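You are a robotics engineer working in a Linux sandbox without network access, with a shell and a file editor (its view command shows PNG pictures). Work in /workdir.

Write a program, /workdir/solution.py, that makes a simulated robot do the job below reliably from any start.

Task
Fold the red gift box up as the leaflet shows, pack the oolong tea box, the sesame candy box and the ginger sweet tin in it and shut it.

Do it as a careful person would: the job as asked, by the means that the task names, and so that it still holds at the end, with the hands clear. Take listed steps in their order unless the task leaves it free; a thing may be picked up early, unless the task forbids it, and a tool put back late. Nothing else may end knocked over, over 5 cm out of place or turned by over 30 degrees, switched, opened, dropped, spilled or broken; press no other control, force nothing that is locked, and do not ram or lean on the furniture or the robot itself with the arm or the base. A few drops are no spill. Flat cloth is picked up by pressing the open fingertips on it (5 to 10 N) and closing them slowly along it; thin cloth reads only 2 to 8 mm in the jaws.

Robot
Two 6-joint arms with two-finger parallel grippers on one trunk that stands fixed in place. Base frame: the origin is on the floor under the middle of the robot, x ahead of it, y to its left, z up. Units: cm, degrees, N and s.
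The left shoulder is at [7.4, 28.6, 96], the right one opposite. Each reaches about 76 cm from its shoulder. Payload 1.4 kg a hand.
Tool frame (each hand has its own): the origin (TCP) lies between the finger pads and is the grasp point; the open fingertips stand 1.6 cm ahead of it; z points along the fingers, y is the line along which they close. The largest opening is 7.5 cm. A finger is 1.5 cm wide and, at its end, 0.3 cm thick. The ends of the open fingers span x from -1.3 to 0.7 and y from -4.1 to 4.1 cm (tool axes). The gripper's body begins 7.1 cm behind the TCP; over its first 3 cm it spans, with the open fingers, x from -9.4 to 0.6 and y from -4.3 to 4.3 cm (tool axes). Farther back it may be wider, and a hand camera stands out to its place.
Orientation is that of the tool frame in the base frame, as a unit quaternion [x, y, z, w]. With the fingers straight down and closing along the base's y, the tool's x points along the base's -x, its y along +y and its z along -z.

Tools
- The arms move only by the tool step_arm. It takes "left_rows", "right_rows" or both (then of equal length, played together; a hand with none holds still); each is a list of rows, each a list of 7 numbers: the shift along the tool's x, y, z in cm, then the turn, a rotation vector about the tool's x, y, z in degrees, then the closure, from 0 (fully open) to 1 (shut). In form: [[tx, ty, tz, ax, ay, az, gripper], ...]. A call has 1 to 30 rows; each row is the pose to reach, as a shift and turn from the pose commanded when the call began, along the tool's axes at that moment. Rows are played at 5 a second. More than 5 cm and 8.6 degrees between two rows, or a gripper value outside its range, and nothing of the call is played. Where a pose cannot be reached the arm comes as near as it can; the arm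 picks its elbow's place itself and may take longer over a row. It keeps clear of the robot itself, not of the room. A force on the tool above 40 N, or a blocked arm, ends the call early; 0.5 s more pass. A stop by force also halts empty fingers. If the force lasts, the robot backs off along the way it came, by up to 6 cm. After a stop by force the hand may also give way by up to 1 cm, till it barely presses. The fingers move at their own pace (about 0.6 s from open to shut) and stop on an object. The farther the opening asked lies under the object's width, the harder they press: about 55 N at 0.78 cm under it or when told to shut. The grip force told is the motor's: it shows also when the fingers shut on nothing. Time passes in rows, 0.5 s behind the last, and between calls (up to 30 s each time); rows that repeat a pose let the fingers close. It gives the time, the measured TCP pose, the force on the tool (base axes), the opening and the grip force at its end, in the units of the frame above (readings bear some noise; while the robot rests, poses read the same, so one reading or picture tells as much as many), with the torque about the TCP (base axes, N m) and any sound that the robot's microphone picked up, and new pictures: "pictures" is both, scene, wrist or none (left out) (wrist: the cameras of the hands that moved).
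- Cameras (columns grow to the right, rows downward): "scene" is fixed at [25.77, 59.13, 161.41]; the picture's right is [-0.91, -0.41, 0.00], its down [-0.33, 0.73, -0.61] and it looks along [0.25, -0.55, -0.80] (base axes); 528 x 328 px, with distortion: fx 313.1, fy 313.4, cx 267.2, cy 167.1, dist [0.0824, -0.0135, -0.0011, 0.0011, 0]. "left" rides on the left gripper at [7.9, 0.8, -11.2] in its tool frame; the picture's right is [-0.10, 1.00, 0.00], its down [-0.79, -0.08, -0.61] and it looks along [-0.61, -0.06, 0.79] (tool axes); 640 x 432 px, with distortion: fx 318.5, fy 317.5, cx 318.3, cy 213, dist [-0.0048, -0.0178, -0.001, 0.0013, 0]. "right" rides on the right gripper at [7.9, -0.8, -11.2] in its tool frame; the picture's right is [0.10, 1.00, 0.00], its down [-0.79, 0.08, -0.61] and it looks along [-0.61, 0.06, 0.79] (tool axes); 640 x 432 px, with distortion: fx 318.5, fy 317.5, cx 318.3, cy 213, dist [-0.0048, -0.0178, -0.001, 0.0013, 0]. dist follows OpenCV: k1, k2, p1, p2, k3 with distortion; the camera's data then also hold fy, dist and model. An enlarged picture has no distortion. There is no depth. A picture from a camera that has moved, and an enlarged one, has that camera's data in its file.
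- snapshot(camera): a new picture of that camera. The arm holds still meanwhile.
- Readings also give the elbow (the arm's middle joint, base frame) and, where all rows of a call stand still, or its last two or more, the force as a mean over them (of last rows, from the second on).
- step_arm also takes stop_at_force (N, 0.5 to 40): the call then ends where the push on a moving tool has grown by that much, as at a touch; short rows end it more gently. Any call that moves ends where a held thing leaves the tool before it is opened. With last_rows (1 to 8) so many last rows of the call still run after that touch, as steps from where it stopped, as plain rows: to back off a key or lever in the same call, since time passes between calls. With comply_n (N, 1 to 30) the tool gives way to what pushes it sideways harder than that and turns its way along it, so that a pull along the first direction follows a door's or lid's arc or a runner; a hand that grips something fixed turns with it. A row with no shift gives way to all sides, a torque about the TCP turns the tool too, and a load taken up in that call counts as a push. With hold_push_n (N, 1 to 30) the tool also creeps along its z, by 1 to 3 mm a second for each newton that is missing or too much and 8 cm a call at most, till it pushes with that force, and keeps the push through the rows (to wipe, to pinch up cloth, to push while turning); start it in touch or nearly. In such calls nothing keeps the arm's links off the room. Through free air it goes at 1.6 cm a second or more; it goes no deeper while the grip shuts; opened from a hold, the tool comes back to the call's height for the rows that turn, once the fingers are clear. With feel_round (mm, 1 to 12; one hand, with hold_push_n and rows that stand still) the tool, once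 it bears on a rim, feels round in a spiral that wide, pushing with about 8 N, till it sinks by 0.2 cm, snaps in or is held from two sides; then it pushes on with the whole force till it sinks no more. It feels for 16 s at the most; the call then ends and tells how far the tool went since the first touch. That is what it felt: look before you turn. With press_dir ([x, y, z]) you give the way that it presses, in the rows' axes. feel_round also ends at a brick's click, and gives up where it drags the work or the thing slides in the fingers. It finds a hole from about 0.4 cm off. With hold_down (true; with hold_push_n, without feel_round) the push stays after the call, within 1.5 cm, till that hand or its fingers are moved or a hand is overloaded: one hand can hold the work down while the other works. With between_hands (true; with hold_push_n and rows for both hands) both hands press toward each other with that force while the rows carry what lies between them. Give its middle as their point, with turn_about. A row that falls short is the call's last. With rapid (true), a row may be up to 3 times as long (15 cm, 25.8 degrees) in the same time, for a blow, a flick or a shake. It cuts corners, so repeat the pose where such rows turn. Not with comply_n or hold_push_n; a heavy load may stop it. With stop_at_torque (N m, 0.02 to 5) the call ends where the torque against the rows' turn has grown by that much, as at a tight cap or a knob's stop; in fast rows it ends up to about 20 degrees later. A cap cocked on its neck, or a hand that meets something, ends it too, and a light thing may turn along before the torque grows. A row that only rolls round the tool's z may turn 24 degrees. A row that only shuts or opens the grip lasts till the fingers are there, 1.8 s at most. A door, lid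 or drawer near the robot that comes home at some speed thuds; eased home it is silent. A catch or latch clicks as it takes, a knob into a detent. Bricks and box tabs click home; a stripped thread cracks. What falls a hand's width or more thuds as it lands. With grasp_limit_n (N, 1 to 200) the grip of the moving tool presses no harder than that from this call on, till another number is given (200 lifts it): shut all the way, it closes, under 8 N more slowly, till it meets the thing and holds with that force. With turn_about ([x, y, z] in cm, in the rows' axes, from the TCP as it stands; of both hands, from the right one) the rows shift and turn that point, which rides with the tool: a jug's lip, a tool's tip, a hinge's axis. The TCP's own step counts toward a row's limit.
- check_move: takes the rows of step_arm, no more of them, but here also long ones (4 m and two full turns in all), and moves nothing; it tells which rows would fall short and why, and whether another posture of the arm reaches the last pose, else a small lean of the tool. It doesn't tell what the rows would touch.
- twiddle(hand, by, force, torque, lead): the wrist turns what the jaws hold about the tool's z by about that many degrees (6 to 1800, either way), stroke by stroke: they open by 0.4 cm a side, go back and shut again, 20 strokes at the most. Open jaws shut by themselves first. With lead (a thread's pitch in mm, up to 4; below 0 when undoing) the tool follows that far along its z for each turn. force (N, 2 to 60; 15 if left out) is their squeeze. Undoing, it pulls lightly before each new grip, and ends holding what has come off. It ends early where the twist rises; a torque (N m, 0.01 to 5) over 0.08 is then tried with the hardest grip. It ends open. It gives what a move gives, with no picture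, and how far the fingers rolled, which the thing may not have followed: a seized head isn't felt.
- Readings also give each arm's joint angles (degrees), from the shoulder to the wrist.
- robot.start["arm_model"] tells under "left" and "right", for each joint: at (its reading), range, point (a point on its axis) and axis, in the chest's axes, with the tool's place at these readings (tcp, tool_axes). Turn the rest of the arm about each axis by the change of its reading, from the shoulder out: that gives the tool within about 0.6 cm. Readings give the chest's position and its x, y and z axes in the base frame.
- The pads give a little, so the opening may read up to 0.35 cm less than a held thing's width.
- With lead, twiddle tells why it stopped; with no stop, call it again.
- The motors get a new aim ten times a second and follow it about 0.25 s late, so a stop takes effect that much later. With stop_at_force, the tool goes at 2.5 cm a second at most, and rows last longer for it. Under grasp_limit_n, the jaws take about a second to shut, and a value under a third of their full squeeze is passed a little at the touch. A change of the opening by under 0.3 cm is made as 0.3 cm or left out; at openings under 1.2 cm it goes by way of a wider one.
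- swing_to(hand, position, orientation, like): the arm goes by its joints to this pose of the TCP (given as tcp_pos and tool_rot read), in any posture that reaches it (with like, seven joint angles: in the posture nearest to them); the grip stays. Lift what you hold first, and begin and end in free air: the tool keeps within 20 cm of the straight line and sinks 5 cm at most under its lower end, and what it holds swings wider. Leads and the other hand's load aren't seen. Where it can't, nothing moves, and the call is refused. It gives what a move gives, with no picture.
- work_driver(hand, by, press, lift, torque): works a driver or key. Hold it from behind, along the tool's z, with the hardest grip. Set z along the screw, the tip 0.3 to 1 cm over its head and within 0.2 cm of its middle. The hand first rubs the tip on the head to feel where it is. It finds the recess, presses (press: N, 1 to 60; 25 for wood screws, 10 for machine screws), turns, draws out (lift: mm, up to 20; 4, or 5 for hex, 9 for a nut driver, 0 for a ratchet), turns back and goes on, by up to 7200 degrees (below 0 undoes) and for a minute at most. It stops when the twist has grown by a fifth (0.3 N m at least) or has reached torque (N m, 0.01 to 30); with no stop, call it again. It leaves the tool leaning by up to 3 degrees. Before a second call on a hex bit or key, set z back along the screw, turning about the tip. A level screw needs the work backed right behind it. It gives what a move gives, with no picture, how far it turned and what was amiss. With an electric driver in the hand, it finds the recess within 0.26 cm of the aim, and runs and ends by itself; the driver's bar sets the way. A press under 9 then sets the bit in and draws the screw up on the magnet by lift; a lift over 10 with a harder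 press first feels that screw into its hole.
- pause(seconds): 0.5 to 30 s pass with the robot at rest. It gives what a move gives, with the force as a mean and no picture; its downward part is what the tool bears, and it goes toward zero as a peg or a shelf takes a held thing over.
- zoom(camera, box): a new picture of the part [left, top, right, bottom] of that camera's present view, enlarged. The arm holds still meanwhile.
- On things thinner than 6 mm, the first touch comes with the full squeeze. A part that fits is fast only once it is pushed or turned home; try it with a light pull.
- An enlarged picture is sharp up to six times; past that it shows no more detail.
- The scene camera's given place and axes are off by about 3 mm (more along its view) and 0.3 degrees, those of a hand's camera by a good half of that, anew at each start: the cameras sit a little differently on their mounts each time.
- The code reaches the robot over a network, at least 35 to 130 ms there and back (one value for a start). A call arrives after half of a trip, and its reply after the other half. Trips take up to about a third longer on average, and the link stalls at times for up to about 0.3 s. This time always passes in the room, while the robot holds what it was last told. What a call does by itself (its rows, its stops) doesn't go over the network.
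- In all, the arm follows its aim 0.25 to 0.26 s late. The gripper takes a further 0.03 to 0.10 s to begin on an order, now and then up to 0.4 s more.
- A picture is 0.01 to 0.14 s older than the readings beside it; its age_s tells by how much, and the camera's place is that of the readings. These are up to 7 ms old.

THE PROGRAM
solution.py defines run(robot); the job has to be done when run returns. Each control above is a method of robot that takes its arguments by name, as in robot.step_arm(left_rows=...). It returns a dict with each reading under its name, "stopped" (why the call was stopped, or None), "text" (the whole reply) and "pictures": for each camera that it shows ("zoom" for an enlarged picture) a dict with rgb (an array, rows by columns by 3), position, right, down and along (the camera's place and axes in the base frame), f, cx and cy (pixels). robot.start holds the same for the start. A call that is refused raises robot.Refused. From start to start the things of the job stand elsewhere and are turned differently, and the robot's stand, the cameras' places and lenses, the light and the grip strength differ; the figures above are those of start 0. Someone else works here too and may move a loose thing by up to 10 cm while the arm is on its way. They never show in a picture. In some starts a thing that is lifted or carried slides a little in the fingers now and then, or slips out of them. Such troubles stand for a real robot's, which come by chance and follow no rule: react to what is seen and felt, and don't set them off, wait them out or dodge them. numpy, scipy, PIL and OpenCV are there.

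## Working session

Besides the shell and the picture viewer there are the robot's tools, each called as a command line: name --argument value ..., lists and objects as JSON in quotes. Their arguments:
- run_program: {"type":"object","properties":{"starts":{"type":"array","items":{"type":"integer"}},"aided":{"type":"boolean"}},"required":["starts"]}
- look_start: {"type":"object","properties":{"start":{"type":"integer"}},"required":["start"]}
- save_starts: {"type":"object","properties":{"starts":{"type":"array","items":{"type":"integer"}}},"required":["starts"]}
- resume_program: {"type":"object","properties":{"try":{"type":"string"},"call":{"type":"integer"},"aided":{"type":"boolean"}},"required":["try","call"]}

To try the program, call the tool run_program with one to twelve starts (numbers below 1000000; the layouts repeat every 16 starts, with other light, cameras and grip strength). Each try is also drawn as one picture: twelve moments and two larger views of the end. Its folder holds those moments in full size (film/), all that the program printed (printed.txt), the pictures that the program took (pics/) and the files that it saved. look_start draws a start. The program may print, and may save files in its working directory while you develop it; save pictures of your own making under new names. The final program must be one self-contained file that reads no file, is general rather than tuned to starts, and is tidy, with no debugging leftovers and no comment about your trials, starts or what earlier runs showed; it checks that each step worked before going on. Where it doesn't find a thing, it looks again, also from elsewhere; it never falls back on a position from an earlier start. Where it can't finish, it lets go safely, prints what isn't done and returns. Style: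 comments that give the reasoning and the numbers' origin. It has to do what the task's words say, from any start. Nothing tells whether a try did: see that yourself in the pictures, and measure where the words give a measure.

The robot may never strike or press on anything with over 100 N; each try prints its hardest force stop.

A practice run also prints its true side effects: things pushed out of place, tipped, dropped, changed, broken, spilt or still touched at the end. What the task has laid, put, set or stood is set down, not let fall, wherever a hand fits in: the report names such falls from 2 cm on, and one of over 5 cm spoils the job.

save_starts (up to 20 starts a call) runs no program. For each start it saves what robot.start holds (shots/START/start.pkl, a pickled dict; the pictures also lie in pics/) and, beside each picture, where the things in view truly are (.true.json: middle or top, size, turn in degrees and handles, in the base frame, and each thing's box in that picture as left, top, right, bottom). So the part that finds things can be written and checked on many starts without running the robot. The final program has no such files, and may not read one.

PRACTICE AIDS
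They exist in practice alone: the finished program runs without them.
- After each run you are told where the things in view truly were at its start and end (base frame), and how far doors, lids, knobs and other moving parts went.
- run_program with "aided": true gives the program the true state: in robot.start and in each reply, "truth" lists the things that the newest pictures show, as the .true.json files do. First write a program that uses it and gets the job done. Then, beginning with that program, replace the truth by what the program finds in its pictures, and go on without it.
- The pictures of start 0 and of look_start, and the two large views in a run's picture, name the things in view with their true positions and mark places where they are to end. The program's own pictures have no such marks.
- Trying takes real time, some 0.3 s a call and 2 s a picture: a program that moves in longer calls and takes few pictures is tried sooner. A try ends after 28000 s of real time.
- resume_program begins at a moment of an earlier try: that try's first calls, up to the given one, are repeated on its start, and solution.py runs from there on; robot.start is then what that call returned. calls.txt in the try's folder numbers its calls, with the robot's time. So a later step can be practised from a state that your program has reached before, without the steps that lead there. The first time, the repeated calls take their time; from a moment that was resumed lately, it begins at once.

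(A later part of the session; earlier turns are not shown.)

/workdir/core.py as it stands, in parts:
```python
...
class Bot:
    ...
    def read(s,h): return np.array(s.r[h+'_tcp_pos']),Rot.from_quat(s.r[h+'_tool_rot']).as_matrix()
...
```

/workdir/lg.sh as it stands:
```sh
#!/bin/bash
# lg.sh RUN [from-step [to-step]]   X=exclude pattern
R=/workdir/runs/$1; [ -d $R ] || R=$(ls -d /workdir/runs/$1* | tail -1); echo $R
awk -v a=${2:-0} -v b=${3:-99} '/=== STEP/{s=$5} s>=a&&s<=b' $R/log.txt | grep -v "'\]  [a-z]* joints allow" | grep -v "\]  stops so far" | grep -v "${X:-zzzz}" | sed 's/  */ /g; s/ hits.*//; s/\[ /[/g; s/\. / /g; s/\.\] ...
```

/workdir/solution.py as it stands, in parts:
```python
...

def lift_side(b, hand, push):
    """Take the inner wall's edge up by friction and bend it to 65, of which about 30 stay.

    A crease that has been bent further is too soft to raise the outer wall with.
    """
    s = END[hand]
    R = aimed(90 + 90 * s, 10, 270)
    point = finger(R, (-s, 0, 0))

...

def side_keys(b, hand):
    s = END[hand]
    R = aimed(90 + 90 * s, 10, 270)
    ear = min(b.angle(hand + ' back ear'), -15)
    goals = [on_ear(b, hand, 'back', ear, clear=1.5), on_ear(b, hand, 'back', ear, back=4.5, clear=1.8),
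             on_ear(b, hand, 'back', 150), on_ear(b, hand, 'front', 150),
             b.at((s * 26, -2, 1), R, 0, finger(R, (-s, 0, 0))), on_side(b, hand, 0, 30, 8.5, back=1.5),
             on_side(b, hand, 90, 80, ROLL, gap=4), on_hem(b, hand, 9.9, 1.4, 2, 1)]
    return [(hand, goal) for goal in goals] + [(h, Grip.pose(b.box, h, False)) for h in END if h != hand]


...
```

```bash
cd /workdir; python3 - <<'E'
import re
s=open('runs/079_start47/solution.py').read()
i=s.index('def lift_side'); j=s.index('def side_keys')
print(s[i:j])
E
cat dev.py | head -150
```

```text
def lift_side(b, hand, push):
    """Take the inner wall's edge up by friction and bend it to 80, of which about 40 stay."""
    s = END[hand]
    R = aimed(90 + 90 * s, 10, 270)
    point = finger(R, (-s, 0, 0))

    def pad(x, z, inward=0, up=0):
        return b.at((s * x, -2, z), R, 0, point, (-s * inward, 0, up))

    def on_edge(a, force):
        inward = vec(-s * cos(a), 0, -sin(a))
        turned = rot_x(min(a / 2, 24)) @ aimed(90 + 90 * s, ramp(a, (0, 10), (50, 15)), 270)
        return b.at(vec(s * 17.45, -2, z0) - ramp(a, (45, 7), (80, 6.5)) * inward, turned, 0, point,
                    force * inward + min(3, a / 5) * vec(-s * sin(a), 0, cos(a)))

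    b.approach(hand, lambda: pad(26, 7))
    b.move(hand, pad(25.8, 2), pad(25.6, .1), pad(25.6, .1, 0, -3), speed=1.5)
    b.look(hand)
    z0 = b.tip(hand, point)[2]
    b.move(hand, pad(24.55, z0, 4, -3), pad(24.55, z0, push, -3), speed=.6)
    b.look(hand)
    b.move(hand, *[on_edge(a, push) for a in (0, 2, 4, 7, 10, 15)], speed=.4)
    for a in (20, 25, 30, 35, 40, 45, 52, 59, 66, 73, 80):
        b.track(hand, on_edge(a, ramp(a, (45, push - 1), (80, 2))), speed=.6, free=a < 70 or None)
    b.wait(8)
    b.relax(hand)
    b.move(hand, on_edge(65, 0), on_edge(50, 0), pad(25, 6), pad(26, 9), speed=1.5)
    b.see(hand, guess=dict(zip(side_hinges(hand), ((0, 2), (5, 4), (32, 20)))))


def stand_back_wall(b, hand):
    """Folding the ears has pushed the back wall outward; push it upright again by the lid's wing."""
    s, start = END[hand], b.angle('back wall')
    R = aimed(90 + s * 50, 45, 270 + s * 30)

    def behind(angle, away=0, push=0):
        place = b.box.point(hand + ' lid wing', (s * 13, 20.5, -.8), {'back wall': angle})
        return b.at(place + (s * away, 0, away / 2), R, 1, force=(0, -push, 0))

    b.approach(hand, lambda: behind(start - 8, 5))
    b.move(hand, behind(start - 8), speed=2)
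    b.track(hand, *[behind(a, push=1.5) for a in (start, (start + 88) / 2, 88, 91)], speed=1)
    b.relax(hand)
    b.move(hand, behind(86), behind(78), behind(78, 5), speed=1.5)
    b.see(hand, guess={'back wall': (88, 4), 'lid': (b.angle('lid'), 3)})


def on_side(b, hand, outer, bend, radius, push=0, back=0, gap=None):
    """A fingertip on the outer face of the inner wall, which stands at `bend` to the outer wall.
    With `gap`, the jaws are open till the other fingertip stands so far outside the outer wall."""
    s, hinges, turned = END[hand], side_hinges(hand), outer + bend
    tilt = ramp(turned, (40, 50), (75, 48), (110, 40), (145, 30), (175, 27), (195, 18), (215, 7), (230, 0))
    R = rot_x(ramp(turned, (40, 15), (140, 33), (240, 40))) @ aimed(90 + 90 * s, tilt, 270)
    angles = dict(zip(hinges, (outer, min(bend / 6, 12), bend - min(bend / 6, 12))))
    flat = (s * (17.8 + radius), ramp(turned, (150, -2), (230, 0)), -.25 - back)
    place = np.maximum(b.box.point(hinges[2], flat, angles), (-99, -99, .7))
    closure = 1 if gap is None else closure_for((10.5 + 6.8 * cos(outer) + gap - s * place[0]) / cos(tilt))
    return b.at(place, R, closure, finger(R, (s, 0, 0), closure), push * b.box.normal(hinges[2], angles))


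def raise_side(b, hand, radius):
    """Raise the outer wall by a push on the inner wall; gives the bend between the two, or 0.

    Only close to the inner crease does the push have so much more leverage about the outer crease
    that this one gives first. Half way up the jaws open, to end astride the wall.
    """
    hinges = side_hinges(hand)
    outer, bend = b.angle(hinges[0]), b.angle(*hinges[1:])
    bent, half = np.clip(bend + 38, 80, 95), max(50, outer + 7)

    def side(*how, **more):
        return on_side(b, hand, *how, **more)

    far, off = ramp(outer + bend, (90, 8.5), (130, 4.3)), ramp(outer + bend, (40, 1.5), (130, 3))
    b.approach(hand, lambda: side(outer, bend, far, back=off))
    b.track(hand, side(outer, bend, (far + 5) / 2, back=1.4), side(outer, bend, 5, back=1), speed=1.5)
    b.track(hand, *[side(*how) for how in np.linspace((outer, bend, 5, 1), (outer + 7, bent, radius, 4.5), 5)[1:]],
            *[side(a, bent, radius, 4.5) for a in np.arange(half, outer + 10, -9)[::-1]], speed=1.5)
    b.see(hand, guess=dict(zip(hinges, ((half - 3, 25), (9, 5), (bent - 12, 20)))))
    if b.angle(hinges[0]) < half - 22:
        return 0
    b.move(hand, *[side(half, bent, radius + .3, 4, gap=gap) for gap in np.arange(-1, 5)], speed=.5)
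    b.track(hand, *[side(a, bent, radius + .3, 4, gap=4) for a in np.arange(90, half, -10)[::-1]], speed=1.5)
    return bent


def regrasp_side(b, hand):
    """A wall that has sprung back from a failed try is taken between the fingers from above."""
    hinges = side_hinges(hand)
    outer, bend = b.angle(hinges[0]), b.angle(*hinges[1:])
    b.approach(hand, lambda: on_side(b, hand, outer, bend, 3.5, back=4, gap=2))
    b.track(hand, on_side(b, hand, outer, bend, 3.5, back=1, gap=2),
            *[on_side(b, hand, a, max(176 - a, bend + 8), 3.5, 2, gap=-.3)
              for a in np.arange(90, min(outer - 5, 89), -10)[::-1]], speed=1, grasp_limit_n=40)
    return min(130, max(86, bend + 8))


def roll_side(b, hand, radius):
    """Roll the inner wall over the ears into the box; the second finger keeps the outer wall up."""
    hinges = side_hinges(hand)
    bent = raise_side(b, hand, radius) if b.angle(*hinges) < 125 else regrasp_side(b, hand)
    if not bent:
        return False
    for a in np.arange(138, bent + 4, -11)[::-1]:
        if a > 120 and b.grip.angle < 90:
            b.grip.stand()
        b.track(hand, on_side(b, hand, 90, a, ramp(a, (80, 3), (138, 4.3)), ramp(a, (110, 5), (138, 3)),
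                              gap=ramp(a, (85, 2.2), (115, .4))), speed=.7, turn=4, grasp_limit_n=40)
    b.see(hand, guess=dict(zip(hinges, ((86, 15), (13, 8), (125, 25)))))
    return b.angle(hinges[0]) > 70 and b.angle(*hinges[1:]) > 110


def on_hem(b, hand, x, y, z, lean, width, press=0):
    """Jaws astride the side wall, leaning so far that the root of the fingers bears on its top."""
    goal = b.at((END[hand] * x, y, z), rot_x(lean) @ aimed(0, 0, 270), closure_for(width), force=(0, 0, -press))
    goal.on = vec(.6, 0, -6)
    return goal


def click_side(b, hand):
    """Squeeze the doubled wall together and press it down till its tabs click into the floor."""
    heard = ''
    for width, outside, y, z, lean in ((3.4, 10.6, 1.5, 3.7, 45), (2.2, 10.6, 2.6, 3.5, 50)):
        b.track(hand, *[on_hem(b, hand, outside - width / 2, y, z, lean, width)] * 2, speed=.7, grasp_limit_n=40)
    b.relax(hand)
    for _ in range(4):      # a harder squeeze would clamp the inner wall to the ears
        heard += b.move(hand, *[on_hem(b, hand, 9.9, 2.6, 3.3, 50, 0)] * 8, grasp_limit_n=9)
        if b.width(hand) < 1.1:
            break
    for press, width in ((15, 0), (22, 0), (27, 0), (27, 1.25), (31, 1.25), (35, 1.25)):
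        seated = 'click' in heard       # one more push after the click takes the top down flat
        try:
            heard += b.move(hand, *[on_hem(b, hand, 9.9, 2.6, 2, 50, 1.25 if seated else width, press)] * 8, speed=1)
        except Bumped as stop:
            heard += str(stop)
            break
        if seated:
            break
    b.move(hand, on_hem(b, hand, 10, 2.6, 2.5, 50, b.width(hand)), speed=.7)
    b.move(hand, *[on_hem(b, hand, 10, 2.6, 3, 50, 3.5)] * 3, grasp_limit_n=40)
    b.move(hand, on_hem(b, hand, 10, -4, 12, 40, 3.5))
    return 'click' in heard




# ================= practice appendix (MODE='truth'|'vision', RESUME=(run,step index), STOP=step index)
import pickle,sys,os,time,copy,traceback
MODE=globals().get('MODE','vision');RESUME=globals().get('RESUME');STOP=globals().get('STOP',99);FILM=globals().get('FILM',0)
np.set_printoptions(precision=1,suppress=True,linewidth=200)
LOG=open('log.txt','w');REC=open('rec.pkl','wb');TRUTH={};LASTPIC=[0];CLOCK=[0,0]
def log(*a):print('%4d %6.1f'%(CLOCK[1],CLOCK[0]),*a,file=LOG,flush=True)
def short(k):return k.replace('left ','L').replace('right ','R').replace(' wall','').replace(' ','')
def where(skip=('<genexpr>','go','move','track','play','see','look','approach','travel','<lambda>','measure','park','call','back_off','wait','where','<listcomp>','<dictcomp>')):
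    f=sys._getframe(1)
    while f.f_code.co_name in skip or f.f_code.co_name.startswith('d_'):f=f.f_back
    return f'{f.f_code.co_name}:{f.f_lineno}'
class Spy:
    def __init__(s,r):s.r=r;s.start=r.start;s.Refused=r.Refused;s.note(r.start)
    def note(s,r):
        CLOCK[0]=r.get('t',CLOCK[0])
        for t in r.get('truth') or []:TRUTH[t['name'].replace('red gift box ','')]=dict(t,t=CLOCK[0],n=CLOCK[1])
    def __getattr__(s,k):
        def call(**kw):
            try:r=getattr(s.r,k)(**kw)
            except s.Refused as e:log('REFUSED',where(),k,str(e)[:300]);raise
            CLOCK[1]+=1;s.note(r)
            extra=[l for l in r['text'].split('\n') if l.strip() and not re.match(r'(t:|left_|right_|chest|scene|left:|right:|zoom|truth|It is shown|pic|left joints allow|right joints allow|stops so far)',l)]
            if k=='step_arm' and (r['stopped'] or extra):log('  !',where(),[h[0] for h in kw if 'rows' in h],r['stopped'] or '',' | '.join(extra)[:230])
            return r
        return call
def true_box(b):
    t=TRUTH['red gift box'];return Box([*t['centre'][:2],b.box.place[2]+wrap(t['yaw']-b.box.place[2])],{k:TRUTH[k]['now'] if k in TRUTH else b.box.angles[k] for k in HINGES})
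def meta(v):return dict({k:x for k,x in v.picture.items() if k!='rgb'},hash=int(v.picture['rgb'].sum(dtype=np.int64)),shape=v.picture['rgb'].shape,pivot=v.pivot,prior=v.prior,doubt=v.doubt,gains=v.gains)
_vi=View.__init__
def d_vi(s,picture,gains,*a,**k):_vi(s,picture,gains,*a,**k);s.gains=gains
View.__init__=d_vi
_follow=follow;BOT=[None]
BIAS=[np.zeros(3)]
def follow(box,views,hinges,moved):
    try:d_follow(box,views,hinges,moved)
    except (Bumped,Stuck):raise
    except Exception:log('DEVBUG',traceback.format_exc()[-700:])
def d_follow(box,views,hinges,moved):
    b=BOT[0];prior=box.copy();w=where(skip=('follow','see','approach','measure','<lambda>'));T=None
    def old():return [k for k in HINGES if k not in TRUTH or TRUTH[k]['t']<CLOCK[0]-1.5]
    if TRUTH:
        if TRUTH['red gift box']['t']<CLOCK[0]-1.5 or any(k in hinges or abs(prior.angles[k])>3 and k not in LOCKED for k in old()):b.view('scene')
        T=true_box(b)
    stale=old() if T else []
    pickle.dump(dict(kind='box',mode=MODE,n=CLOCK[1],where=w,prior=(prior.place,prior.angles),hinges=hinges,moved=moved,views=[meta(v) for v in views],truth=T and (T.place,T.angles),stale=stale,
                     tilt=T and TRUTH['red gift box'].get('tilt'),q={h:b.joints(h) for h in END},closure=dict(b.closure),offset=copy.deepcopy(b.offset)),REC);REC.flush()
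    if MODE=='truth':
        box.place=T.place;box.angles.update({k:T.angles[k] for k in HINGES if k not in stale})
        for v in views[1:]:register(box,v)
    else:_follow(box,views,hinges,moved)
    txt=' '.join('%s=%.0f%s'%(short(k),box.angles[k],'' if MODE=='truth' or not T else '(%s%.0f)'%('~'*(k in stale),T.angles[k]))+'~'*(k in stale and MODE=='truth') for k in HINGES
                 if k in hinges or T and abs(T.angles[k]-box.angles[k])>3.5 and k not in stale or abs(box.angles[k]-prior.angles[k])>3.5)
    log('see',w,box.place,('err %s'%(box.place-T.place-BIAS[0]) if MODE!='truth' else '')+(' tilt %s'%TRUTH['red gift box'].get('tilt'))*bool(TRUTH['red gift box'].get('tilt')) if T else '',txt,'hits',[v.hits for v in views])
    if MODE=='hybrid':
        e={k:box.angles[k]-T.angles[k] for k in HINGES if k not in stale}
        for h in END:
            if h+' inner wall' in e:e[h+' inner wall']+=e.pop(h+' wall top',0)
        bad=[k for k in e if abs(e[k])>(12 if 'inner' in k or 'tuck' in k or 'top' in k else 8)];far=np.abs((box.place-T.place-BIAS[0])/(1.3,1.3,4)).max()>1
        if bad or far:
            log('MISS',w,'place'*bool(far),*['%s %.0f(%.0f)'%(short(k),box.angles[k],T.angles[k]) for k in bad])
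            box.angles.update({k:T.angles[k] for k in HINGES if k not in stale})
            if far:box.place=T.place+BIAS[0]
            for v in views[1:]:v.error=v.prior.copy();register(box,v)
LOCKED=[k for k in HINGES if 'ear' in k or 'top' in k or 'inner' in k or 'outer' in k]
_fb=find_blank
def find_blank(b):
    ok=_fb(b);log('blank',ok,b.box and b.box.place,true_box(b).place if TRUTH and b.box else '','tray',b.tray,'edge',b.edge)
    if MODE=='truth':b.box.place=true_box(b).place
    elif TRUTH and ok:BIAS[0]=np.clip(b.box.place-true_box(b).place,-1,1)
    return ok
_fi=fit_item
def fit_item(item,view):
    before=item.place.copy();ok=_fi(item,view);t=TRUTH.get(item.name)
    pickle.dump(dict(kind='item',n=CLOCK[1],name=item.name,prior=before,views=[meta(view)],truth=t),REC);REC.flush()
    log('item',where(skip=('fit_item',)),item.name[:6],ok,item.place,'moved',item.place-before,t and (t['centre'],t['yaw'],t.get('tilt')));return ok
_learn=Bot.learn
def d_learn(b,hand,view):
    _learn(b,hand,view);d=view.error-view.prior
    if view.hits<=30 or np.abs(d[:3]).max()>.7:log('  learn',where(),hand,'hits',view.hits,d)
Bot.learn=d_learn
_go=Bot.go
def d_go(b,goals,**kw):
    try:return _go(b,goals,**kw)
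    finally:
        if b.box:
            log('    go',where(),*['%s tip %s goal %s F %s w %.2f'%(h[0],b.tip(h),b.box.R.T@(b.goal[h].p+b.goal[h].R@TIP-b.box.origin),b.box.R.T@b.now[h+'_force'],b.width(h)) for h in goals if b.box])
            if TRUTH and FILM and where().split(':')[0] in FILM and CLOCK[0]>LASTPIC[0]+1.5:probe(b,list(goals))
Bot.go=d_go
def probe(b,hands):
    t0=CLOCK[0];b.view('scene');vs={h:b.view(h) for h in END};T=true_box(b);LASTPIC[0]=CLOCK[0];txt=''
    for h in hands:
        v=vs[h];register(T,v);p,R=b.reading(h);p=p+v.error[:3];R=T.R.T@from_vector(v.error[3:])@R
        txt+=' true tip %s z %s y %s n%d'%(T.R.T@(p-T.origin)+R@TIP,(R[:,2]*100).round(),(R[:,1]*100).round(),v.hits)
    log('      ',' '.join('%s=%.0f'%(short(k),x['now'])+'~'*(x['t']<t0) for k,x in TRUTH.items() if 'now' in x and (abs(x['now']-b.box.angles.get(k,0))>2 or WATCH and re.search(WATCH,k))),'tilt',TRUTH['red gift box'].get('tilt'),txt)
WATCH=globals().get('WATCH')
_bp=Bot.best_place
def d_bp(b,*a):p=_bp(b,*a);log('place',where(),p);return p
Bot.best_place=d_bp
_co=carry_out;STEP=[0]
def carry_out(b,step,*a):
    i=STEP[0];STEP[0]+=1
    if RESUME and i<RESUME[1]:return
    if i>=STOP:raise Stuck('practice stop')
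    g=b.grip and {k:(v if k!='box' else (v.place,v.angles)) for k,v in b.grip.__dict__.items() if k!='b'}
    st={k:v for k,v in b.__dict__.items() if k not in('robot','now','arm','box','grip','goal')}
    pickle.dump((st,MODEL[0],b.box and (b.box.place,b.box.angles),g,{h:x.__dict__ for h,x in b.goal.items()},TRUTH,CLOCK),open(f'step{i}.pkl','wb'))
    log('=== STEP',i,step.__name__,*[getattr(x,'name',x) for x in a],'real %.0f'%(time.time()-T0))
    try:_co(b,step,*a)
    except Exception as e:log('FAILED',repr(e)[:200]);raise
_init=Bot.__init__;MODEL=[None];T0=time.time()
def d_init(b,robot):
    global RESUME
    BOT[0]=b
    if not RESUME:MODEL[0]={k:robot.start[k] for k in('arm_model','chest position')};return _init(b,robot)
    import glob
    t=robot.start.get('t') or robot.r.pause(seconds=.5)['t']-.6
    found=[(abs(pickle.load(open(f,'rb'))[-1][0]-t),f) for r in RESUME.split() for f in glob.glob(f'/workdir/runs/{r}*/step*.pkl')]
    d,f=min(found,key=lambda x:(round(x[0],2),[-ord(c) for c in x[1]]));RESUME=(f,int(re.search(r'step(\d+)',f).group(1)));log('resume',f,'%.2f'%d)
    st,MODEL[0],box,g,goal,tr,ck=pickle.load(open(f,'rb'))
    robot.start={**robot.start,**MODEL[0],'pictures':{'scene':st['scene']}};now=dict(robot.start)
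    if 'left_tcp_pos' not in now:robot.start.update(robot.r.pause(seconds=.5));robot.start['pictures']={'scene':st['scene']};ck[1]+=1
    _init(b,robot);b.__dict__.update(st);b.box=box and Box(*box);CLOCK[1]=ck[1]
    if TRUTH or MODE!='vision':
        for k,v in tr.items():TRUTH.setdefault(k,v)
    if box and 'red gift box' in tr:BIAS[0]=np.clip(b.box.place-true_box(b).place,-1.3,1.3)
    if g:b.grip=Grip.__new__(Grip);b.grip.__dict__.update(g,b=b,box=Box(*g['box']))
    for h,x in goal.items():b.goal[h]=Goal.__new__(Goal);b.goal[h].__dict__.update(x)
Bot.__init__=d_init
_run=run
def run(robot):
    try:_run(Spy(robot))
    except Exception:log(traceback.format_exc()[-900:]);raise
    log('=== END real %.0f'%(time.time()-T0))
```

```bash
cd /workdir; python3 - <<'E'
s=open('runs/081_start47/solution.py').read()
i=s.index('def raise_side'); j=s.index('def on_hem')
print(s[i:j])
E
N=999 W=150 ./lg.sh 081_start47 4 | grep -v lift_side | grep -A200 raise_side | head -60
```

```text
def raise_side(b, hand, radius):
    """Raise the outer wall by a push on the inner wall; gives the bend between the two, or 0.

    Only close to the inner crease does the push have so much more leverage about the outer crease
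    that this one gives first. Half way up the jaws open, to end astride the wall.
    """
    hinges = side_hinges(hand)
    outer, bend = b.angle(hinges[0]), b.angle(*hinges[1:])
    bent, half = np.clip(bend + 28, 62, 85), max(55, outer + 7)

    def side(*how, **more):
        return on_side(b, hand, *how, **more)

    far, off = ramp(outer + bend, (90, 8.5), (130, 4.3)), ramp(outer + bend, (40, 1.5), (130, 3))
    b.approach(hand, lambda: side(outer, bend, far, back=off))
    b.track(hand, side(outer, bend, (far + 5) / 2, back=1.4), side(outer, bend, 5, back=1), speed=1.5)
    b.track(hand, *[side(*how) for how in np.linspace((outer, bend, 5, 1), (outer, bent, radius, 3), 5)[1:]],
            *[side(a, bent, radius, 4) for a in np.arange(half, outer + 4, -8)[::-1]], speed=1.5)
    b.see(hand, guess=dict(zip(hinges, ((half - 3, 25), (9, 5), (bent - 12, 20)))))
    if b.angle(hinges[0]) < half - 22:
        return 0
    b.move(hand, *[side(half, bent, radius + .3, 4, gap=gap) for gap in np.arange(-1, 5)], speed=.5)
    b.track(hand, *[side(a, bent, radius + .3, 4, gap=4) for a in np.arange(90, half, -10)[::-1]], speed=1.5)
    return bent


def regrasp_side(b, hand):
    """A wall that has sprung back from a failed try is taken between the fingers from above."""
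    hinges = side_hinges(hand)
    outer, bend = b.angle(hinges[0]), b.angle(*hinges[1:])
    b.approach(hand, lambda: on_side(b, hand, outer, bend, 3.5, back=4, gap=2))
    b.track(hand, on_side(b, hand, outer, bend, 3.5, back=1, gap=2),
            *[on_side(b, hand, a, max(176 - a, bend + 8), 3.5, 2, gap=-.3)
              for a in np.arange(90, min(outer - 5, 89), -10)[::-1]], speed=1, grasp_limit_n=40)
    return min(130, max(86, bend + 8))


def roll_side(b, hand, radius):
    """Roll the inner wall over the ears into the box; the second finger keeps the outer wall up."""
    hinges = side_hinges(hand)
    bent = raise_side(b, hand, radius) if b.angle(*hinges) < 125 else regrasp_side(b, hand)
    if not bent:
        return False
    for a in np.arange(138, bent + 4, -11)[::-1]:
        if a > 120 and b.grip.angle < 90:
            b.grip.stand()
        b.track(hand, on_side(b, hand, 90, a, ramp(a, (80, 3), (138, 4.3)), ramp(a, (110, 5), (138, 3)),
                              gap=ramp(a, (85, 2.2), (115, .4))), speed=.7, turn=4, grasp_limit_n=40)
    b.see(hand, guess=dict(zip(hinges, ((86, 15), (13, 8), (125, 25)))))
    return b.angle(hinges[0]) > 70 and b.angle(*hinges[1:]) > 110



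321  go raise_side:1856 r tip [26.3 -2.1 0.4] goal [27.1 -0.7 0.6] F [-0.1 2.1 0.3] w 0.00
324  see raise_side:1856 [44.4 24.6 -85.2] err [-0.5 1 -0.2] Rwalltop=3(-1) Rinner=15(22)
325  go raise_side:1857 r tip [24.9 -1.9 0.9] goal [24.8 -2 0.7] F [0.3 -2.4 1.2] w 0.00
326  go raise_side:1857 r tip [23 -2 0.7] goal [23 -2 0.7] F [0.9 -0.5 0.7] w 0.00
327  go raise_side:1858 r tip [22 -1.8 1.7] goal [21.8 -2 1.9] F [2.8 -0.1 -0.8] w 0.00
328  go raise_side:1858 r tip [20.5 -1.9 2.9] goal [20.9 -2 2.2] F [1.1 3.4 -2.6] w 0.00
329  go raise_side:1858 r tip [19.5 -1.7 2.9] goal [20 -2 2.3] F [1.7 0.3 0.4] w 0.00
330  go raise_side:1858 r tip [18.8 -1.9 2.5] goal [19.3 -2 2.1] F [-0.4 5.1 -2.1] w 0.00
331  go raise_side:1858 r tip [18.3 -2.1 3.4] goal [18.9 -2 3.4] F [1.5 -1.2 -1.8] w 0.00
332  go raise_side:1858 r tip [18.3 -2.3 4 ] goal [18.3 -2 4.5] F [0 2.7 -1.2] w 0.00
333  go raise_side:1858 r tip [18 -2.3 5.1] goal [17.7 -2 5.6] F [-1.7 4 -3.1] w 0.00
334  go raise_side:1858 r tip [17.5 -2.3 5.8] goal [16.8 -2 6.6] F [3.1 -1.4 -2.1] w 0.00
335  go raise_side:1858 r tip [16 -2.2 7.1] goal [15.9 -2 7.4] F [2.6 -0.3 -1 ] w 0.00
336  go raise_side:1858 r tip [14.9 -2.2 7.9] goal [14.8 -2 8.1] F [0.1 2.6 -0.6] w 0.00
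337  go raise_side:1858 r tip [13.9 -2.2 8.2] goal [13.6 -2 8.6] F [1.2 1.3 -0.1] w 0.00
341  see raise_side:1860 [44.3 24.6 -85.5] err [-0.6 1.1 -0.5] Rfrontear=98(94) Router=63(62) Rwalltop=7(4) Rinner=25(27)
342  go raise_side:1863 r tip [15.1 -1.2 8 ] goal [16 -1.1 7.2] F [-0.4 0.7 0.5] w 6.27
343  go raise_side:1864 r tip [15.1 -1.1 7.8] goal [15.3 -1 7.5] F [2 0.7 0.4] w 6.58
344  go raise_side:1864 r tip [14.3 -1.2 7.5] goal [14 -1 7.8] F [4.9 -2.9 1.5] w 6.86
345  go raise_side:1864 r tip [13.1 -1.2 7.5] goal [12.6 -1 7.9] F [2.4 -2.3 1.1] w 7.25
346  go raise_side:1864 r tip [12.4 -1.1 7.3] goal [11.2 -0.9 7.6] F [5.6 -3.2 4 ] w 7.48
347  go roll_side:1888 r tip [10.3 -0.9 7.2] goal [10.1 -0.9 7.6] F [6.3 -4 3.7] w 5.96
348  go roll_side:1888 r tip [10.2 -0.8 6.8] goal [10 -0.6 7.1] F [2.9 -1.2 3.4] w 6.27
349  go roll_side:1888 r tip [9.3 -0.2 6.8] goal [9.6 -0.5 6.7] F [1.7 -1.6 2.8] w 5.77
350  go roll_side:1888 r tip [9.6 -0.1 6.1] goal [9.1 -0.4 6.3] F [3.6 -4 2.7] w 5.07
351  go roll_side:1888 r tip [9.3 -0.2 5.7] goal [8.8 -0.3 5.8] F [1.8 -2.6 2.3] w 4.37
352  go stand:1303 l tip [-5.9 -7 3.5] goal [-5.3 -6.8 3.6] F [-1.7 0.5 2 ] w 0.22
353  go stand:1303 l tip [-5.6 -6.6 3.5] goal [-5.3 -6.5 3.6] F [-0.8 -2.4 1.4] w 0.22
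354  go press:1298 l tip [-5.7 -6.5 3.4] goal [-5.3 -6.5 3.6] F [-1.7 -1.4 10.9] w 0.22
355  go roll_side:1888 r tip [9.3 -0.1 5.5] goal [8.9 -0.2 5.2] F [5.8 -4.7 2.7] w 4.06
356  go roll_side:1888 r tip [9.1 0.1 5.3] goal [9.1 -0 4.6] F [-2.5 3 2.9] w 3.67
360  see roll_side:1890 [44.4 24.1 -87 ] err [-0.6 1 0 ] Rfrontear=98(90) Router=130(89) Rwalltop=13(88) Rinner=126(50)
360  MISS roll_side:1890 Router 130(89)
361  go click_side:1905 r tip [8.7 1.1 4.7] goal [8.9 1.5 3.9] F [9.7 -6.8 2 ] w 3.33
364  front=91 Rfrontear=90 back=86 Rwalltop=93 Rbackear=90 Router=90 Rinner=48 tilt 0 true tip [8.1 0.5 4.6] z [3 66 -75] y [-100 4 -1] n7
365  go click_side:1905 r tip [8.5 1.1 4.5] goal [8.9 1.5 3.9] F [2.6 -1 1.8] w 3.33
366  ! click_side:1905 ['r'] stopped in row 2 (right hand): the held thing left the tool; the commanded pose is now the measured one stopped in row 2 
367  go click_side:1905 r tip [9.3 1.6 4.2] goal [9.5 1.7 3.4] F [-0.1 0 0.5] w 2.07
370  front=91 Rfrontear=91 back=86 Rwalltop=97 Rbackear=90 Router=90 Rinner=63 tilt 0 true tip [8.6 0.9 4.3] z [3 66 -75] y [-100 3 -1] n12
371  go click_side:1905 r tip [9.2 1.8 4 ] goal [9.5 1.7 3.4] F [0.3 -2.6 6.9] w 2.10
374  front=91 Rfrontear=91 back=86 Rwalltop=97 Rbackear=90 Router=90 Rinner=63 tilt 0 true tip [8.5 1.1 4 ] z [1 65 -76] y [-100 3 1] n4
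375  go click_side:1908 r tip [9.4 1.8 4 ] goal [9.9 1.7 3.3] F [-2.2 0.5 2.7] w 2.02
378  front=91 Rfrontear=91 back=86 Rwalltop=96 Rbackear=90 Router=90 Rinner=65 tilt 0 true tip [8.5 0.8 4.1] z [-0 65 -76] y [-100 2 2] n5
379  go click_side:1908 r tip [9.4 1.8 4 ] goal [9.9 1.7 3.3] F [-1.5 0.4 0.9] w 1.99
382  front=91 Rfrontear=91 back=86 Rwalltop=95 Rbackear=90 Router=90 Rinner=67 tilt 0 true tip [8.5 0.8 4.1] z [-0 65 -76] y [-100 2 2] n5
383  go click_side:1908 r tip [9.4 1.8 4 ] goal [9.9 1.7 3.3] F [1 -2.1 0.9] w 1.90
386  front=91 Rfrontear=91 back=86 Rwalltop=93 Rbackear=90 Router=90 Rinner=70 tilt 0 true tip [8.5 0.8 4.1] z [-0 65 -76] y [-100 2 2] n3
387  go click_side:1908 r tip [9.5 1.8 4 ] goal [9.9 1.7 3.3] F [1.1 -1.4 2.8] w 1.82
390  front=91 Rfrontear=91 back=86 Rwalltop=90 Rbackear=90 Router=90 Rinner=74 tilt 0 true tip [8.5 0.8 4.1] z [-1 65 -76] y [-100 2 2] n6
391  go click_side:1911 r tip [9.5 1.7 3.8] goal [9.9 1.7 2.6] F [5 -4.9 8.8] w 1.79
394  front=91 Rfrontear=91 back=86 Rwalltop=88 Rbackear=90 Router=90 Rinner=76 tilt 0 true tip [8.5 0.8 4.1] z [-1 64 -77] y [-100 2 3] n6
395  go click_side:1915 r tip [9.5 1.5 3.6] goal [9.9 1.7 1.8] F [5 -6 20.5] w 1.74
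398  front=91 Rfrontear=91 back=86 Rwalltop=85 Rbackear=90 Router=90 Rinner=81 tilt 0 true tip [8.5 0.7 4.1] z [-0 64 -77] y [-100 2 2] n4
399  go click_side:1915 r tip [9.6 1.3 3.2] goal [9.9 1.7 1.8] F [5.3 -6.8 26.5] w 1.71
402  front=91 Rfrontear=91 back=86 Rwalltop=83 Rbackear=90 Router=90 Rinner=83 tilt 0 true tip [8.7 0.3 3.2] z [1 65 -76] y [-100 2 -0] n0
403  go click_side:1915 r tip [9.8 1.1 2.5] goal [9.9 1.7 1.8] F [4.8 -7.5 29.6] w 1.68
406  front=91 Rfrontear=91 back=86 Rwalltop=82 Rbackear=90 Router=90 Rinner=85 tilt 0 true tip [8.9 0.1 2.5] z [2 64 -77] y [-100 2 -2] n0
407  go click_side:1915 r tip [9.9 1 2.4] goal [9.9 1.7 1.8] F [4.6 -7 32.6] w 1.68
410  front=91 Rfrontear=91 back=86 Rwalltop=81 Rbackear=90 Router=90 Rinner=86 tilt 0 true tip [8.9 -0 2.4] z [3 64 -77] y [-100 2 -3] n0
411  go click_side:1915 r tip [9.9 0.9 2.3] goal [9.9 1.7 1.8] F [1.9 -6.7 36.6] w 1.65
```

```bash
cd /workdir; for s in 32 41 47; do grep -h "=== " runs/079_start$s/log.txt; done; grep -h "=== " runs/082_start47/log.txt; tail -3 runs/082_start47/calls.txt; ls runs/079_start47/pics | wc -l; awk '{print $2}' runs/079_start47/calls.txt | sort | uniq -c | sort -rn | head -5; head -3 runs/079_start47/calls.txt | cut -c1-200; grep -h "=== " runs/07[5-8]*/log.txt | grep END | head -30
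```

```text
   0    0.0 === STEP 0 lay_out real 0
  38   48.6 === STEP 1 front_wall real 45
  96  157.4 === STEP 2 back_wall real 172
 205  372.8 === STEP 3 end_ears right real 444
 286  509.9 === STEP 4 end_wall right real 659
 508  721.1 === END real 1056
   0    0.0 === STEP 0 lay_out real 0
 100  113.8 === STEP 1 front_wall real 118
 171  250.0 === STEP 2 back_wall real 279
 283  473.2 === STEP 3 end_ears right real 567
 402  656.7 === STEP 4 end_wall right real 857
 659 1039.3 === END real 1572
   0    0.0 === STEP 0 lay_out real 0
  27   38.2 === STEP 1 front_wall real 39
  96  170.4 === STEP 2 back_wall real 199
 203  386.1 === STEP 3 end_ears right real 462
 282  515.6 === STEP 4 end_wall right real 677
 504  736.4 === END real 1091
 282  516.0 === STEP 4 end_wall right real 0
 458  680.9 === END real 356
456 669.7 s step_arm
457 675.6 s step_arm
458 680.9 s step_arm
368
      2 702.0
      2 693.5
      2 684.1
      2 582.0
      2 395.2
1 3.6 s step_arm
2 6.4 s step_arm
3 6.5 s snapshot
 349  406.5 === END real 747
 560  696.3 === END real 1579
 631  832.5 === END real 1984
 532  687.6 === END real 1519
 407  556.5 === END real 1225
 411  481.9 === END real 907
 602  709.8 === END real 1537
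 515  643.5 === END real 1387
 405  438.5 === END real 789
 155  178.5 === END real 230
 155  208.0 === END real 242
 155  186.6 === END real 231
 155  216.3 === END real 250
 155  165.0 === END real 226
 613  777.0 === END real 1566
 394  432.1 === END real 760
 155  161.3 === END real 219
 582  750.4 === END real 1761
  70   94.1 === END real 123
 155  174.7 === END real 230
  96  104.8 === END real 118
 281  281.7 === END real 293
 360  340.8 === END real 358
 292  273.3 === END real 341
 272  257.9 === END real 344
 401  389.5 === END real 422
```

```bash
cd /workdir; cat s6_pack.py; sed -n 926,1025p s5_fold.py
```

```text
# -------------------------------------------------------------------------------------- packing

PADS = vec(0, 0, .9)    # the middle of the pads' bearing on a low thing, in the tool frame
HOLD = 1.15             # its height over the thing's bottom, which leaves the tips 0.5 cm clear
PACK_PLACE = (40, 12, -122)


class Item:
    """A thing to pack: its size, and the spot in the box over which the hand lets it go.

    The three lie side by side, clear of where the wings and the tuck flap will come down. The
    fingers thicken upward, so near a wall the hand has to lean away from it by `lean`.
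    """

    def __init__(self, name, colour, size, spot, lean):
        self.name, self.colour, self.size, self.spot, self.lean = name, colour, size, spot, lean
        self.round = size[0] == size[1]
        self.place = None       # x, y, z of the middle of its bottom, and its heading

    def outline(self):
        if self.round:
            return self.size[0] / 2 * np.c_[cos(np.arange(0, 360, 15)), sin(np.arange(0, 360, 15))]
        return rectangle(*self.size[:2])

    def corners(self, place):
        flat = self.outline() @ rot_z(place[3])[:2, :2].T
        return np.vstack([np.c_[flat, np.full(len(flat), z)] for z in (0, self.size[2])]) + place[:3]


def items():
    return [Item('oolong tea box', 'green', (11.5, 4.6, 2.2), (-1.9, 2.7), 17),
            Item('sesame candy box', 'yellow', (10, 4.4, 1.8), (-2.8, -2.5), -17),
            Item('ginger sweet tin', 'orange', (5, 5, 1.8), (5.4, -1.7), -14)]


def patch(view, item):
    """The item's colour, with the print on it filled in; the tin's gold rim reads as yellow."""
    mask = cv2.morphologyEx(view.colour(item.colour), cv2.MORPH_OPEN, np.ones((2, 2), np.uint8))
    if item.round:
        mask = np.maximum(mask, view.colour('yellow') * cv2.dilate(mask, np.ones((15, 15), np.uint8)))
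    mask = np.uint8(cv2.morphologyEx(mask, cv2.MORPH_CLOSE, np.ones((5, 5), np.uint8)))
    cv2.drawContours(mask, cv2.findContours(mask, cv2.RETR_EXTERNAL, cv2.CHAIN_APPROX_SIMPLE)[0], -1, 1, cv2.FILLED)
    return np.float32(mask)


def search_item(b, item, views):
    """Look for the item's colour and shape all over the table."""
    seen = np.max([view.from_above(view.colour(item.colour), 2) for view in views], 0) * (MAP[..., 1] > -48)
    place, match = best_match(seen, -.3 * seen, [item.outline()], [0] if item.round else range(0, 180, 6))
    if match < .25:
        return False
    on_tray = (np.abs((place[:2] - b.tray[:2]) @ rot_z(b.tray[2])[:2, :2]) < (8, 12)).all()
    item.place = vec(*place[:2], TABLE + (.4 if on_tray else .15), place[2])
    return True


def fit_item(item, view):
    """Fit the item's outline to its patch of colour; tells whether the two agree."""
    camera, mask = view.camera(), patch(view, item)
    fingers = np.hypot(view.rg, view.gb) < .08
    evidence = np.where(mask > 0, 1, np.where(fingers, 0, -1)).astype(np.float32)

    def covered(place):
        hull = cv2.convexHull(np.int32(16 * project(camera, item.corners(place)).clip(-999, 1999)))
        return cv2.fillConvexPoly(np.zeros(mask.shape, np.uint8), hull, 1, shift=4)

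    def cost(place):
        # Its size in the picture gives its distance only roughly, so the height is kept near its own.
        return (-cv2.sumElems(cv2.copyTo(evidence, covered(place)))[0] / area
                + .004 * (place[2] - item.place[2]) ** 2)

    area = max(1, covered(item.place).sum())
    ray = item.place[:3] - camera['position']
    axes = [(1, 0, 0, 0), (0, 1, 0, 0)] + [(0, 0, 0, 10)] * (not item.round)
    place = descend(cost, item.place, axes, (3, 1.5, .7))
    place = descend(cost, place, axes + [(*ray / np.linalg.norm(ray), 0)], (.6, .3, .15, .07))
    if cost(place) > -.6:
        return False
    item.place = place
    return True


def over_item(item, heading, tilt, lean, height=0, width=6.6):
    """The right hand astride the item, its camera toward `heading` and its fingers tilted away."""
    heading += 0 if item.round else wrap(item.place[3] - heading, 180)
    R = rot_z(heading) @ rot_x(lean) @ aimed(180, tilt, 0)
    return Goal(item.place[:3] + (0, 0, HOLD + height) - R @ PADS, R, closure_for(width))


def into_box(b, item, tilt, spot, width):
    """The way down into the box: through its middle, then aside and leaning, until the item's
    lower edge touches the floor. Tilted, the hand's broad back clears the left wall."""
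    low = 2 * HALF_CARD + HOLD * cos(item.lean) + item.size[1] / 2 * abs(sin(item.lean))
    return [b.at((spot[0], y, z), rot_x(lean) @ aimed(180, tilt, 0), closure_for(width), PADS)
            for y, z, lean in ((-.8, 12, 4), (.2 * spot[1], 8, .2 * item.lean), (.6 * spot[1], 5.5, .6 * item.lean),
                               (spot[1], 4.2, item.lean), (spot[1], low, item.lean))]


def hand_gaps(b, goal, frames):
    """How well the right hand fits at a goal: its reach, and its room to the box, the trunk, the
    things on the table and the cabinet on the right."""
    q, miss = b.arm['right'].solve(goal.p, goal.R)
    S = b.arm['right'].spheres(q, goal.closure)
    return [b.arm['right'].slack(q) / 5 - 4 * miss, panel_gap(frames, S) + .5, trunk_gap(S) + .5,
            (S[20:, 2] - S[20:, 3]).min() - TABLE - 2.6, (S[:, 1] - S[:, 3] + 49 + 99 * (S[:, 0] < b.edge + 26)).min()]


def plan_grasp(b, item):
    """The heading, tilt and lean of the hand that suit both the tray and the box best."""
    frames = b.box.frames()

    def cost(goals):
        gaps = np.array([hand_gaps(b, goal, frames) for goal in goals]).min(0)
        return (np.maximum(2 - gaps, 0) ** 2).sum()

    headings = range(0, 360, 30) if item.round else (item.place[3], item.place[3] + 180)
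    plans = []
    for tilt in range(15, 41, 5):
        placing = cost(into_box(b, item, tilt, item.spot, item.size[1] + 1))
        plans += [(placing + .02 * abs(lean) + cost([over_item(item, heading, tilt, lean, z) for z in (0, 8)]), heading, tilt, lean)
                  for heading in headings for lean in (0, 10, -10)]
    return min(plans)[1:]


def find_item(b, item):
    """Search the scene and the right hand's view; failing that, look again from elsewhere."""
    for place in (None, (32, -30, 98), (36, -12, 104), (30, -42, 100)):
        if place:
            b.travel('right', Goal(place, DOWN, 0))
        if search_item(b, item, [b.view('scene'), b.view('right')]):
            return
    raise Stuck(f'the {item.name} is nowhere to be seen')


def pick(b, item):
    """Home in on the item with the hand's camera and lift it with a light grip; gives the tilt."""
    heading, tilt, lean = plan_grasp(b, item)

    def over(*how):
        return over_item(item, heading, tilt, lean, *how)

    b.travel('right', over(8))
    for height in (3.2, 3.2, 0):
        before = item.place.copy()
        if not fit_item(item, b.view('right')) or np.linalg.norm(item.place[:2] - before[:2]) > 4:
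            item.place = None
            return None
        b.track('right', over(max(height, 2.8)), speed=2)
    b.track('right', over(1), over(0), speed=1.2)
    b.move('right', *[over(0, 0)] * 8, grasp_limit_n=9)
    if abs(b.width('right') - item.size[1]) > .7:
        b.move('right', *[over(0)] * 3, over(8))
        return None
    p, R = over(0).p, over(0).R
    b.load['right'] = [(*R.T @ (corner - p), .3) for corner in item.corners(item.place)]
    b.move('right', over(1, 0), over(5, 0), speed=1.5)
    return tilt


def set_down(b, item, tilt):
    """Carry the item into the box, allowing for any slip in the fingers, and let it go."""
    def way(width, slip=np.zeros(3)):
        return [goal.shifted(-slip) for goal in into_box(b, item, tilt, item.spot, width)]

    b.approach('right', lambda: way(0)[0])
    p, R = b.pose('right')
    item.place = vec(*p + R @ PADS - (0, 0, HOLD), b.box.place[2])
    unslipped = item.place[:3].copy()
    fit_item(item, b.view('right'))
    if b.width('right') < 1:
        raise Dropped
    slip = b.box.R @ np.clip(b.box.R.T @ (item.place[:3] - unslipped), (-2, 0, -.8), (2, 0, 0))
    b.track('right', *way(0, slip)[1:], speed=1.5)
    b.load['right'] = []
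    opened = way(item.size[1] + 1.1, slip)
    b.move('right', *[opened[-1]] * 4)
    b.move('right', *opened[-2::-1], speed=1.5)
    b.relax('right')
    b.see('right')
    item.place = vec(*b.box.origin + b.box.R @ (*item.spot, 2 * HALF_CARD), b.box.place[2])


def astray(b, item):
    """How far the item's corners lie from where they are meant to."""
    corners = (item.corners(item.place) - b.box.origin) @ b.box.R
    half = np.abs(corners[:, :2] - item.spot).max(0)
    return (half - np.array(item.size[:2]) / 2).max()


def pack(b, item):
    """An item that slips out, or comes to lie in the others' room, is found and picked up again."""
    tilt = None
    for tolerance in (1.3, 1.3, 1.3, 1.6, 1.6, 2, 2, 3):
        try:
            if not b.load['right']:
                if item.place is None or not fit_item(item, b.view('right')):
                    find_item(b, item)
                if astray(b, item) < tolerance:
                    return
                tilt = pick(b, item)
            if b.load['right']:
                set_down(b, item, tilt)
        except (Dropped, Bumped):
            if abs(b.width('right') - item.size[1]) > .7 or not b.load['right']:
                b.load['right'], item.place = [], None
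            b.back_off('right')
    raise Stuck(f'the {item.name} cannot be brought into the box')


def make_ready(b):
    """Turn the box so that the right arm reaches into it along its length."""
    keys = [('right', into_box(b, item, 25, item.spot, 0)[i]) for item in items() for i in (0, -1)]
    hold(b, 'right', b.best_place(PACK_PLACE, keys + [('right', Grip.pose(b.box, 'right', True))]), wide=True)
    let_go(b)
    b.see('right')


# -------------------------------------------------------------------------------------- the lid

def on_tuck(b, lid, tuck, radius=4.1, closure=1):
    """The left hand's pinch on the tuck flap; `lid` is the lid's angle to the table."""
    flat = (-4 - .7 * (radius - 4.1), TUCK_CREASE + radius, 0)
    place = b.box.point('tuck flap', flat, {'lid': lid - b.angle('back wall'), 'tuck flap': tuck})
    return b.at(place, rot_x(max(lid + tuck, 100) - 90) @ rot_y(-35) @ DOWN, closure, np.zeros(3))


def twist_tuck(b):
    lid, tuck = b.angle('back wall', 'lid'), b.angle('tuck flap')
    b.approach('left', lambda: on_tuck(b, lid, tuck, 11, .4))
    b.track('left', on_tuck(b, lid, tuck, 8.5, .4), on_tuck(b, lid, tuck, 4.1, .4), speed=2)
    b.move('left', *[on_tuck(b, lid, tuck)] * 2, grasp_limit_n=45)
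    if b.width('left') > .08:
        b.track('left', *[on_tuck(b, *angles) for angles in np.linspace((lid, tuck), (56, 101), 9)[1:]], speed=1.5)
        b.wait(25)
        b.relax('left')
        lid, tuck = 77, 58
        b.move('left', on_tuck(b, 64, 82), on_tuck(b, 72, 66), on_tuck(b, lid, tuck), speed=1.5)
    b.move('left', *[on_tuck(b, lid, tuck, closure=.55)] * 2)
    b.move('left', on_tuck(b, lid, tuck, 10, .55), speed=2)
    b.see('left', guess={'lid': (lid - b.angle('back wall'), 8), 'tuck flap': (tuck, 15)})


def fold_tuck(b):
    """Fold the tuck flap while bending the lid back, which opens the box for packing. The flap is
    left springy (about 58): its push on the front wall is what will keep the lid shut."""
    hold(b, 'right', wide=True)
    for _ in range(4):
        attempt(b, 'left', twist_tuck)
        if b.angle('tuck flap') > 45 and b.angle('lid') < -4:
            b.park('left')
            return
    raise Stuck('the tuck flap does not stay folded')


def astride(b, lid, tuck, force=(0, 0), width=JAWS, back=0):
    """The left hand astride the tuck's crease, its front finger 3.7 cm down the flap's outer face."""
    R = rot_x(ramp(lid + tuck, (137, 17), (180, 6), (195, 0), (215, -9), (276, 48))) @ rot_y(-27) @ DOWN
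    angles, closure = {'lid': lid - b.angle('back wall'), 'tuck flap': tuck}, closure_for(width)
    place = b.box.point('tuck flap', (0, TUCK_CREASE + 3.7, -.2 - back), angles)
    return b.at(place, R, closure, finger(R, (0, 1, 0), closure), (0, *force))


def on_lid(b, lid, press, tilt, width=JAWS, back=0):
    """The left hand's rear finger on the lid, near the tuck's crease."""
    R, closure = rot_x(tilt) @ rot_y(-27) @ DOWN, closure_for(width)
    place = b.box.point('lid', (0, 23, -.2 - back), {'lid': lid - b.angle('back wall')})
    return b.at(place, R, closure, finger(R, (0, -1, 0), closure), (0, 0, -press))


def close_lid(b):
    """The flap only passes behind the front wall when it is folded beyond 105. So lid and flap are
    held as a V between the fingers, which also leaves no net push that would slide the box."""
    def pushing(lid, tuck, push, width=JAWS):
        return astride(b, lid, tuck, (-push * sin(lid + tuck), push * cos(lid + tuck)), width)

    lid, tuck = b.angle('back wall', 'lid'), b.angle('tuck flap')
    gain = ramp(lid, (80, 1), (130, 0))     # a lid that leans forward already has no room to follow
    b.approach('left', lambda: astride(b, lid, tuck, back=3))
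    b.move('left', astride(b, lid, tuck, back=1), speed=2)
    way = zip((0, 1, 2, 5, 8, 10), (*np.linspace(tuck, 94, 4), 101, 106), (1, 3, 4, 5, 6, 6))
    b.track('left', *[pushing(lid + gain * more, t, push) for more, t, push in way], speed=1)
    b.move('left', *[pushing(lid + gain * 10, 106, 6, width) for width in (6.8, 6.1, 5.4, 4.7)], speed=1)
    way = ((13, 108, 4.4), (17, 112, 4.1), (21, 115, 4.1))
    b.track('left', *[astride(b, lid + gain * more, t, (1, -6), width) for more, t, width in way], speed=1)
    way = [*np.arange(142, lid + gain * 21 + 2, -6)[::-1], 147]
    b.track('left', *[astride(b, a, 115, (0, ramp(a, (100, -6), (150, -4))), 4.1) for a in way], speed=1)
    b.see('left', guess={'lid': (50, 15), 'tuck flap': (122, 20)}, moved=2)
    if b.angle('tuck flap') > 104:
        b.track('left', *[astride(b, a, 115, (0, -4), 4.1) for a in (152, 156, 159)], speed=1)
        # Turning the hand upright about the rear fingertip lets the flap spring against the wall.
        b.move('left', *[on_lid(b, 160, 5, *how) for how in ((42, 4.4), (35, 4.9), (29, 5.8), (22, JAWS))], speed=1)
        way = ((164, 6), (169, 7), (174, 8), (179, 9), (181, 14))
        b.track('left', *[on_lid(b, a, press, ramp(a, (160, 22), (180, 10))) for a, press in way], speed=1, free=True)
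        b.wait(30)      # the lid's crease sets while it is held down
        b.relax('left')
        b.move('left', *[on_lid(b, 178, 0, 10, back=back) for back in (0, 2, 8)], speed=1)
    else:
        p, R = b.pose('left')
        b.move('left', *[Goal(p, R, 0)] * 3)
        b.back_off('left', 10)
    b.see('left', guess={'lid': (88, 30), 'tuck flap': (90, 20)}, moved=2)


def shut(b):
    keys = [('left', astride(b, *angles, back=back)) for *angles, back in ((79, 58, 3), (100, 115, 0), (159, 115, 0))]
    place = b.best_place((41, 11, -92), keys + [(h, Grip.pose(b.box, h, True)) for h in ('left',)])
    hold(b, 'left', place, wide=True)
    let_go(b)
    for _ in range(4):
        attempt(b, 'left', close_lid)
        if b.angle('lid') > 83:
            b.park('left')
            return
    raise Stuck('the lid does not stay shut')
```

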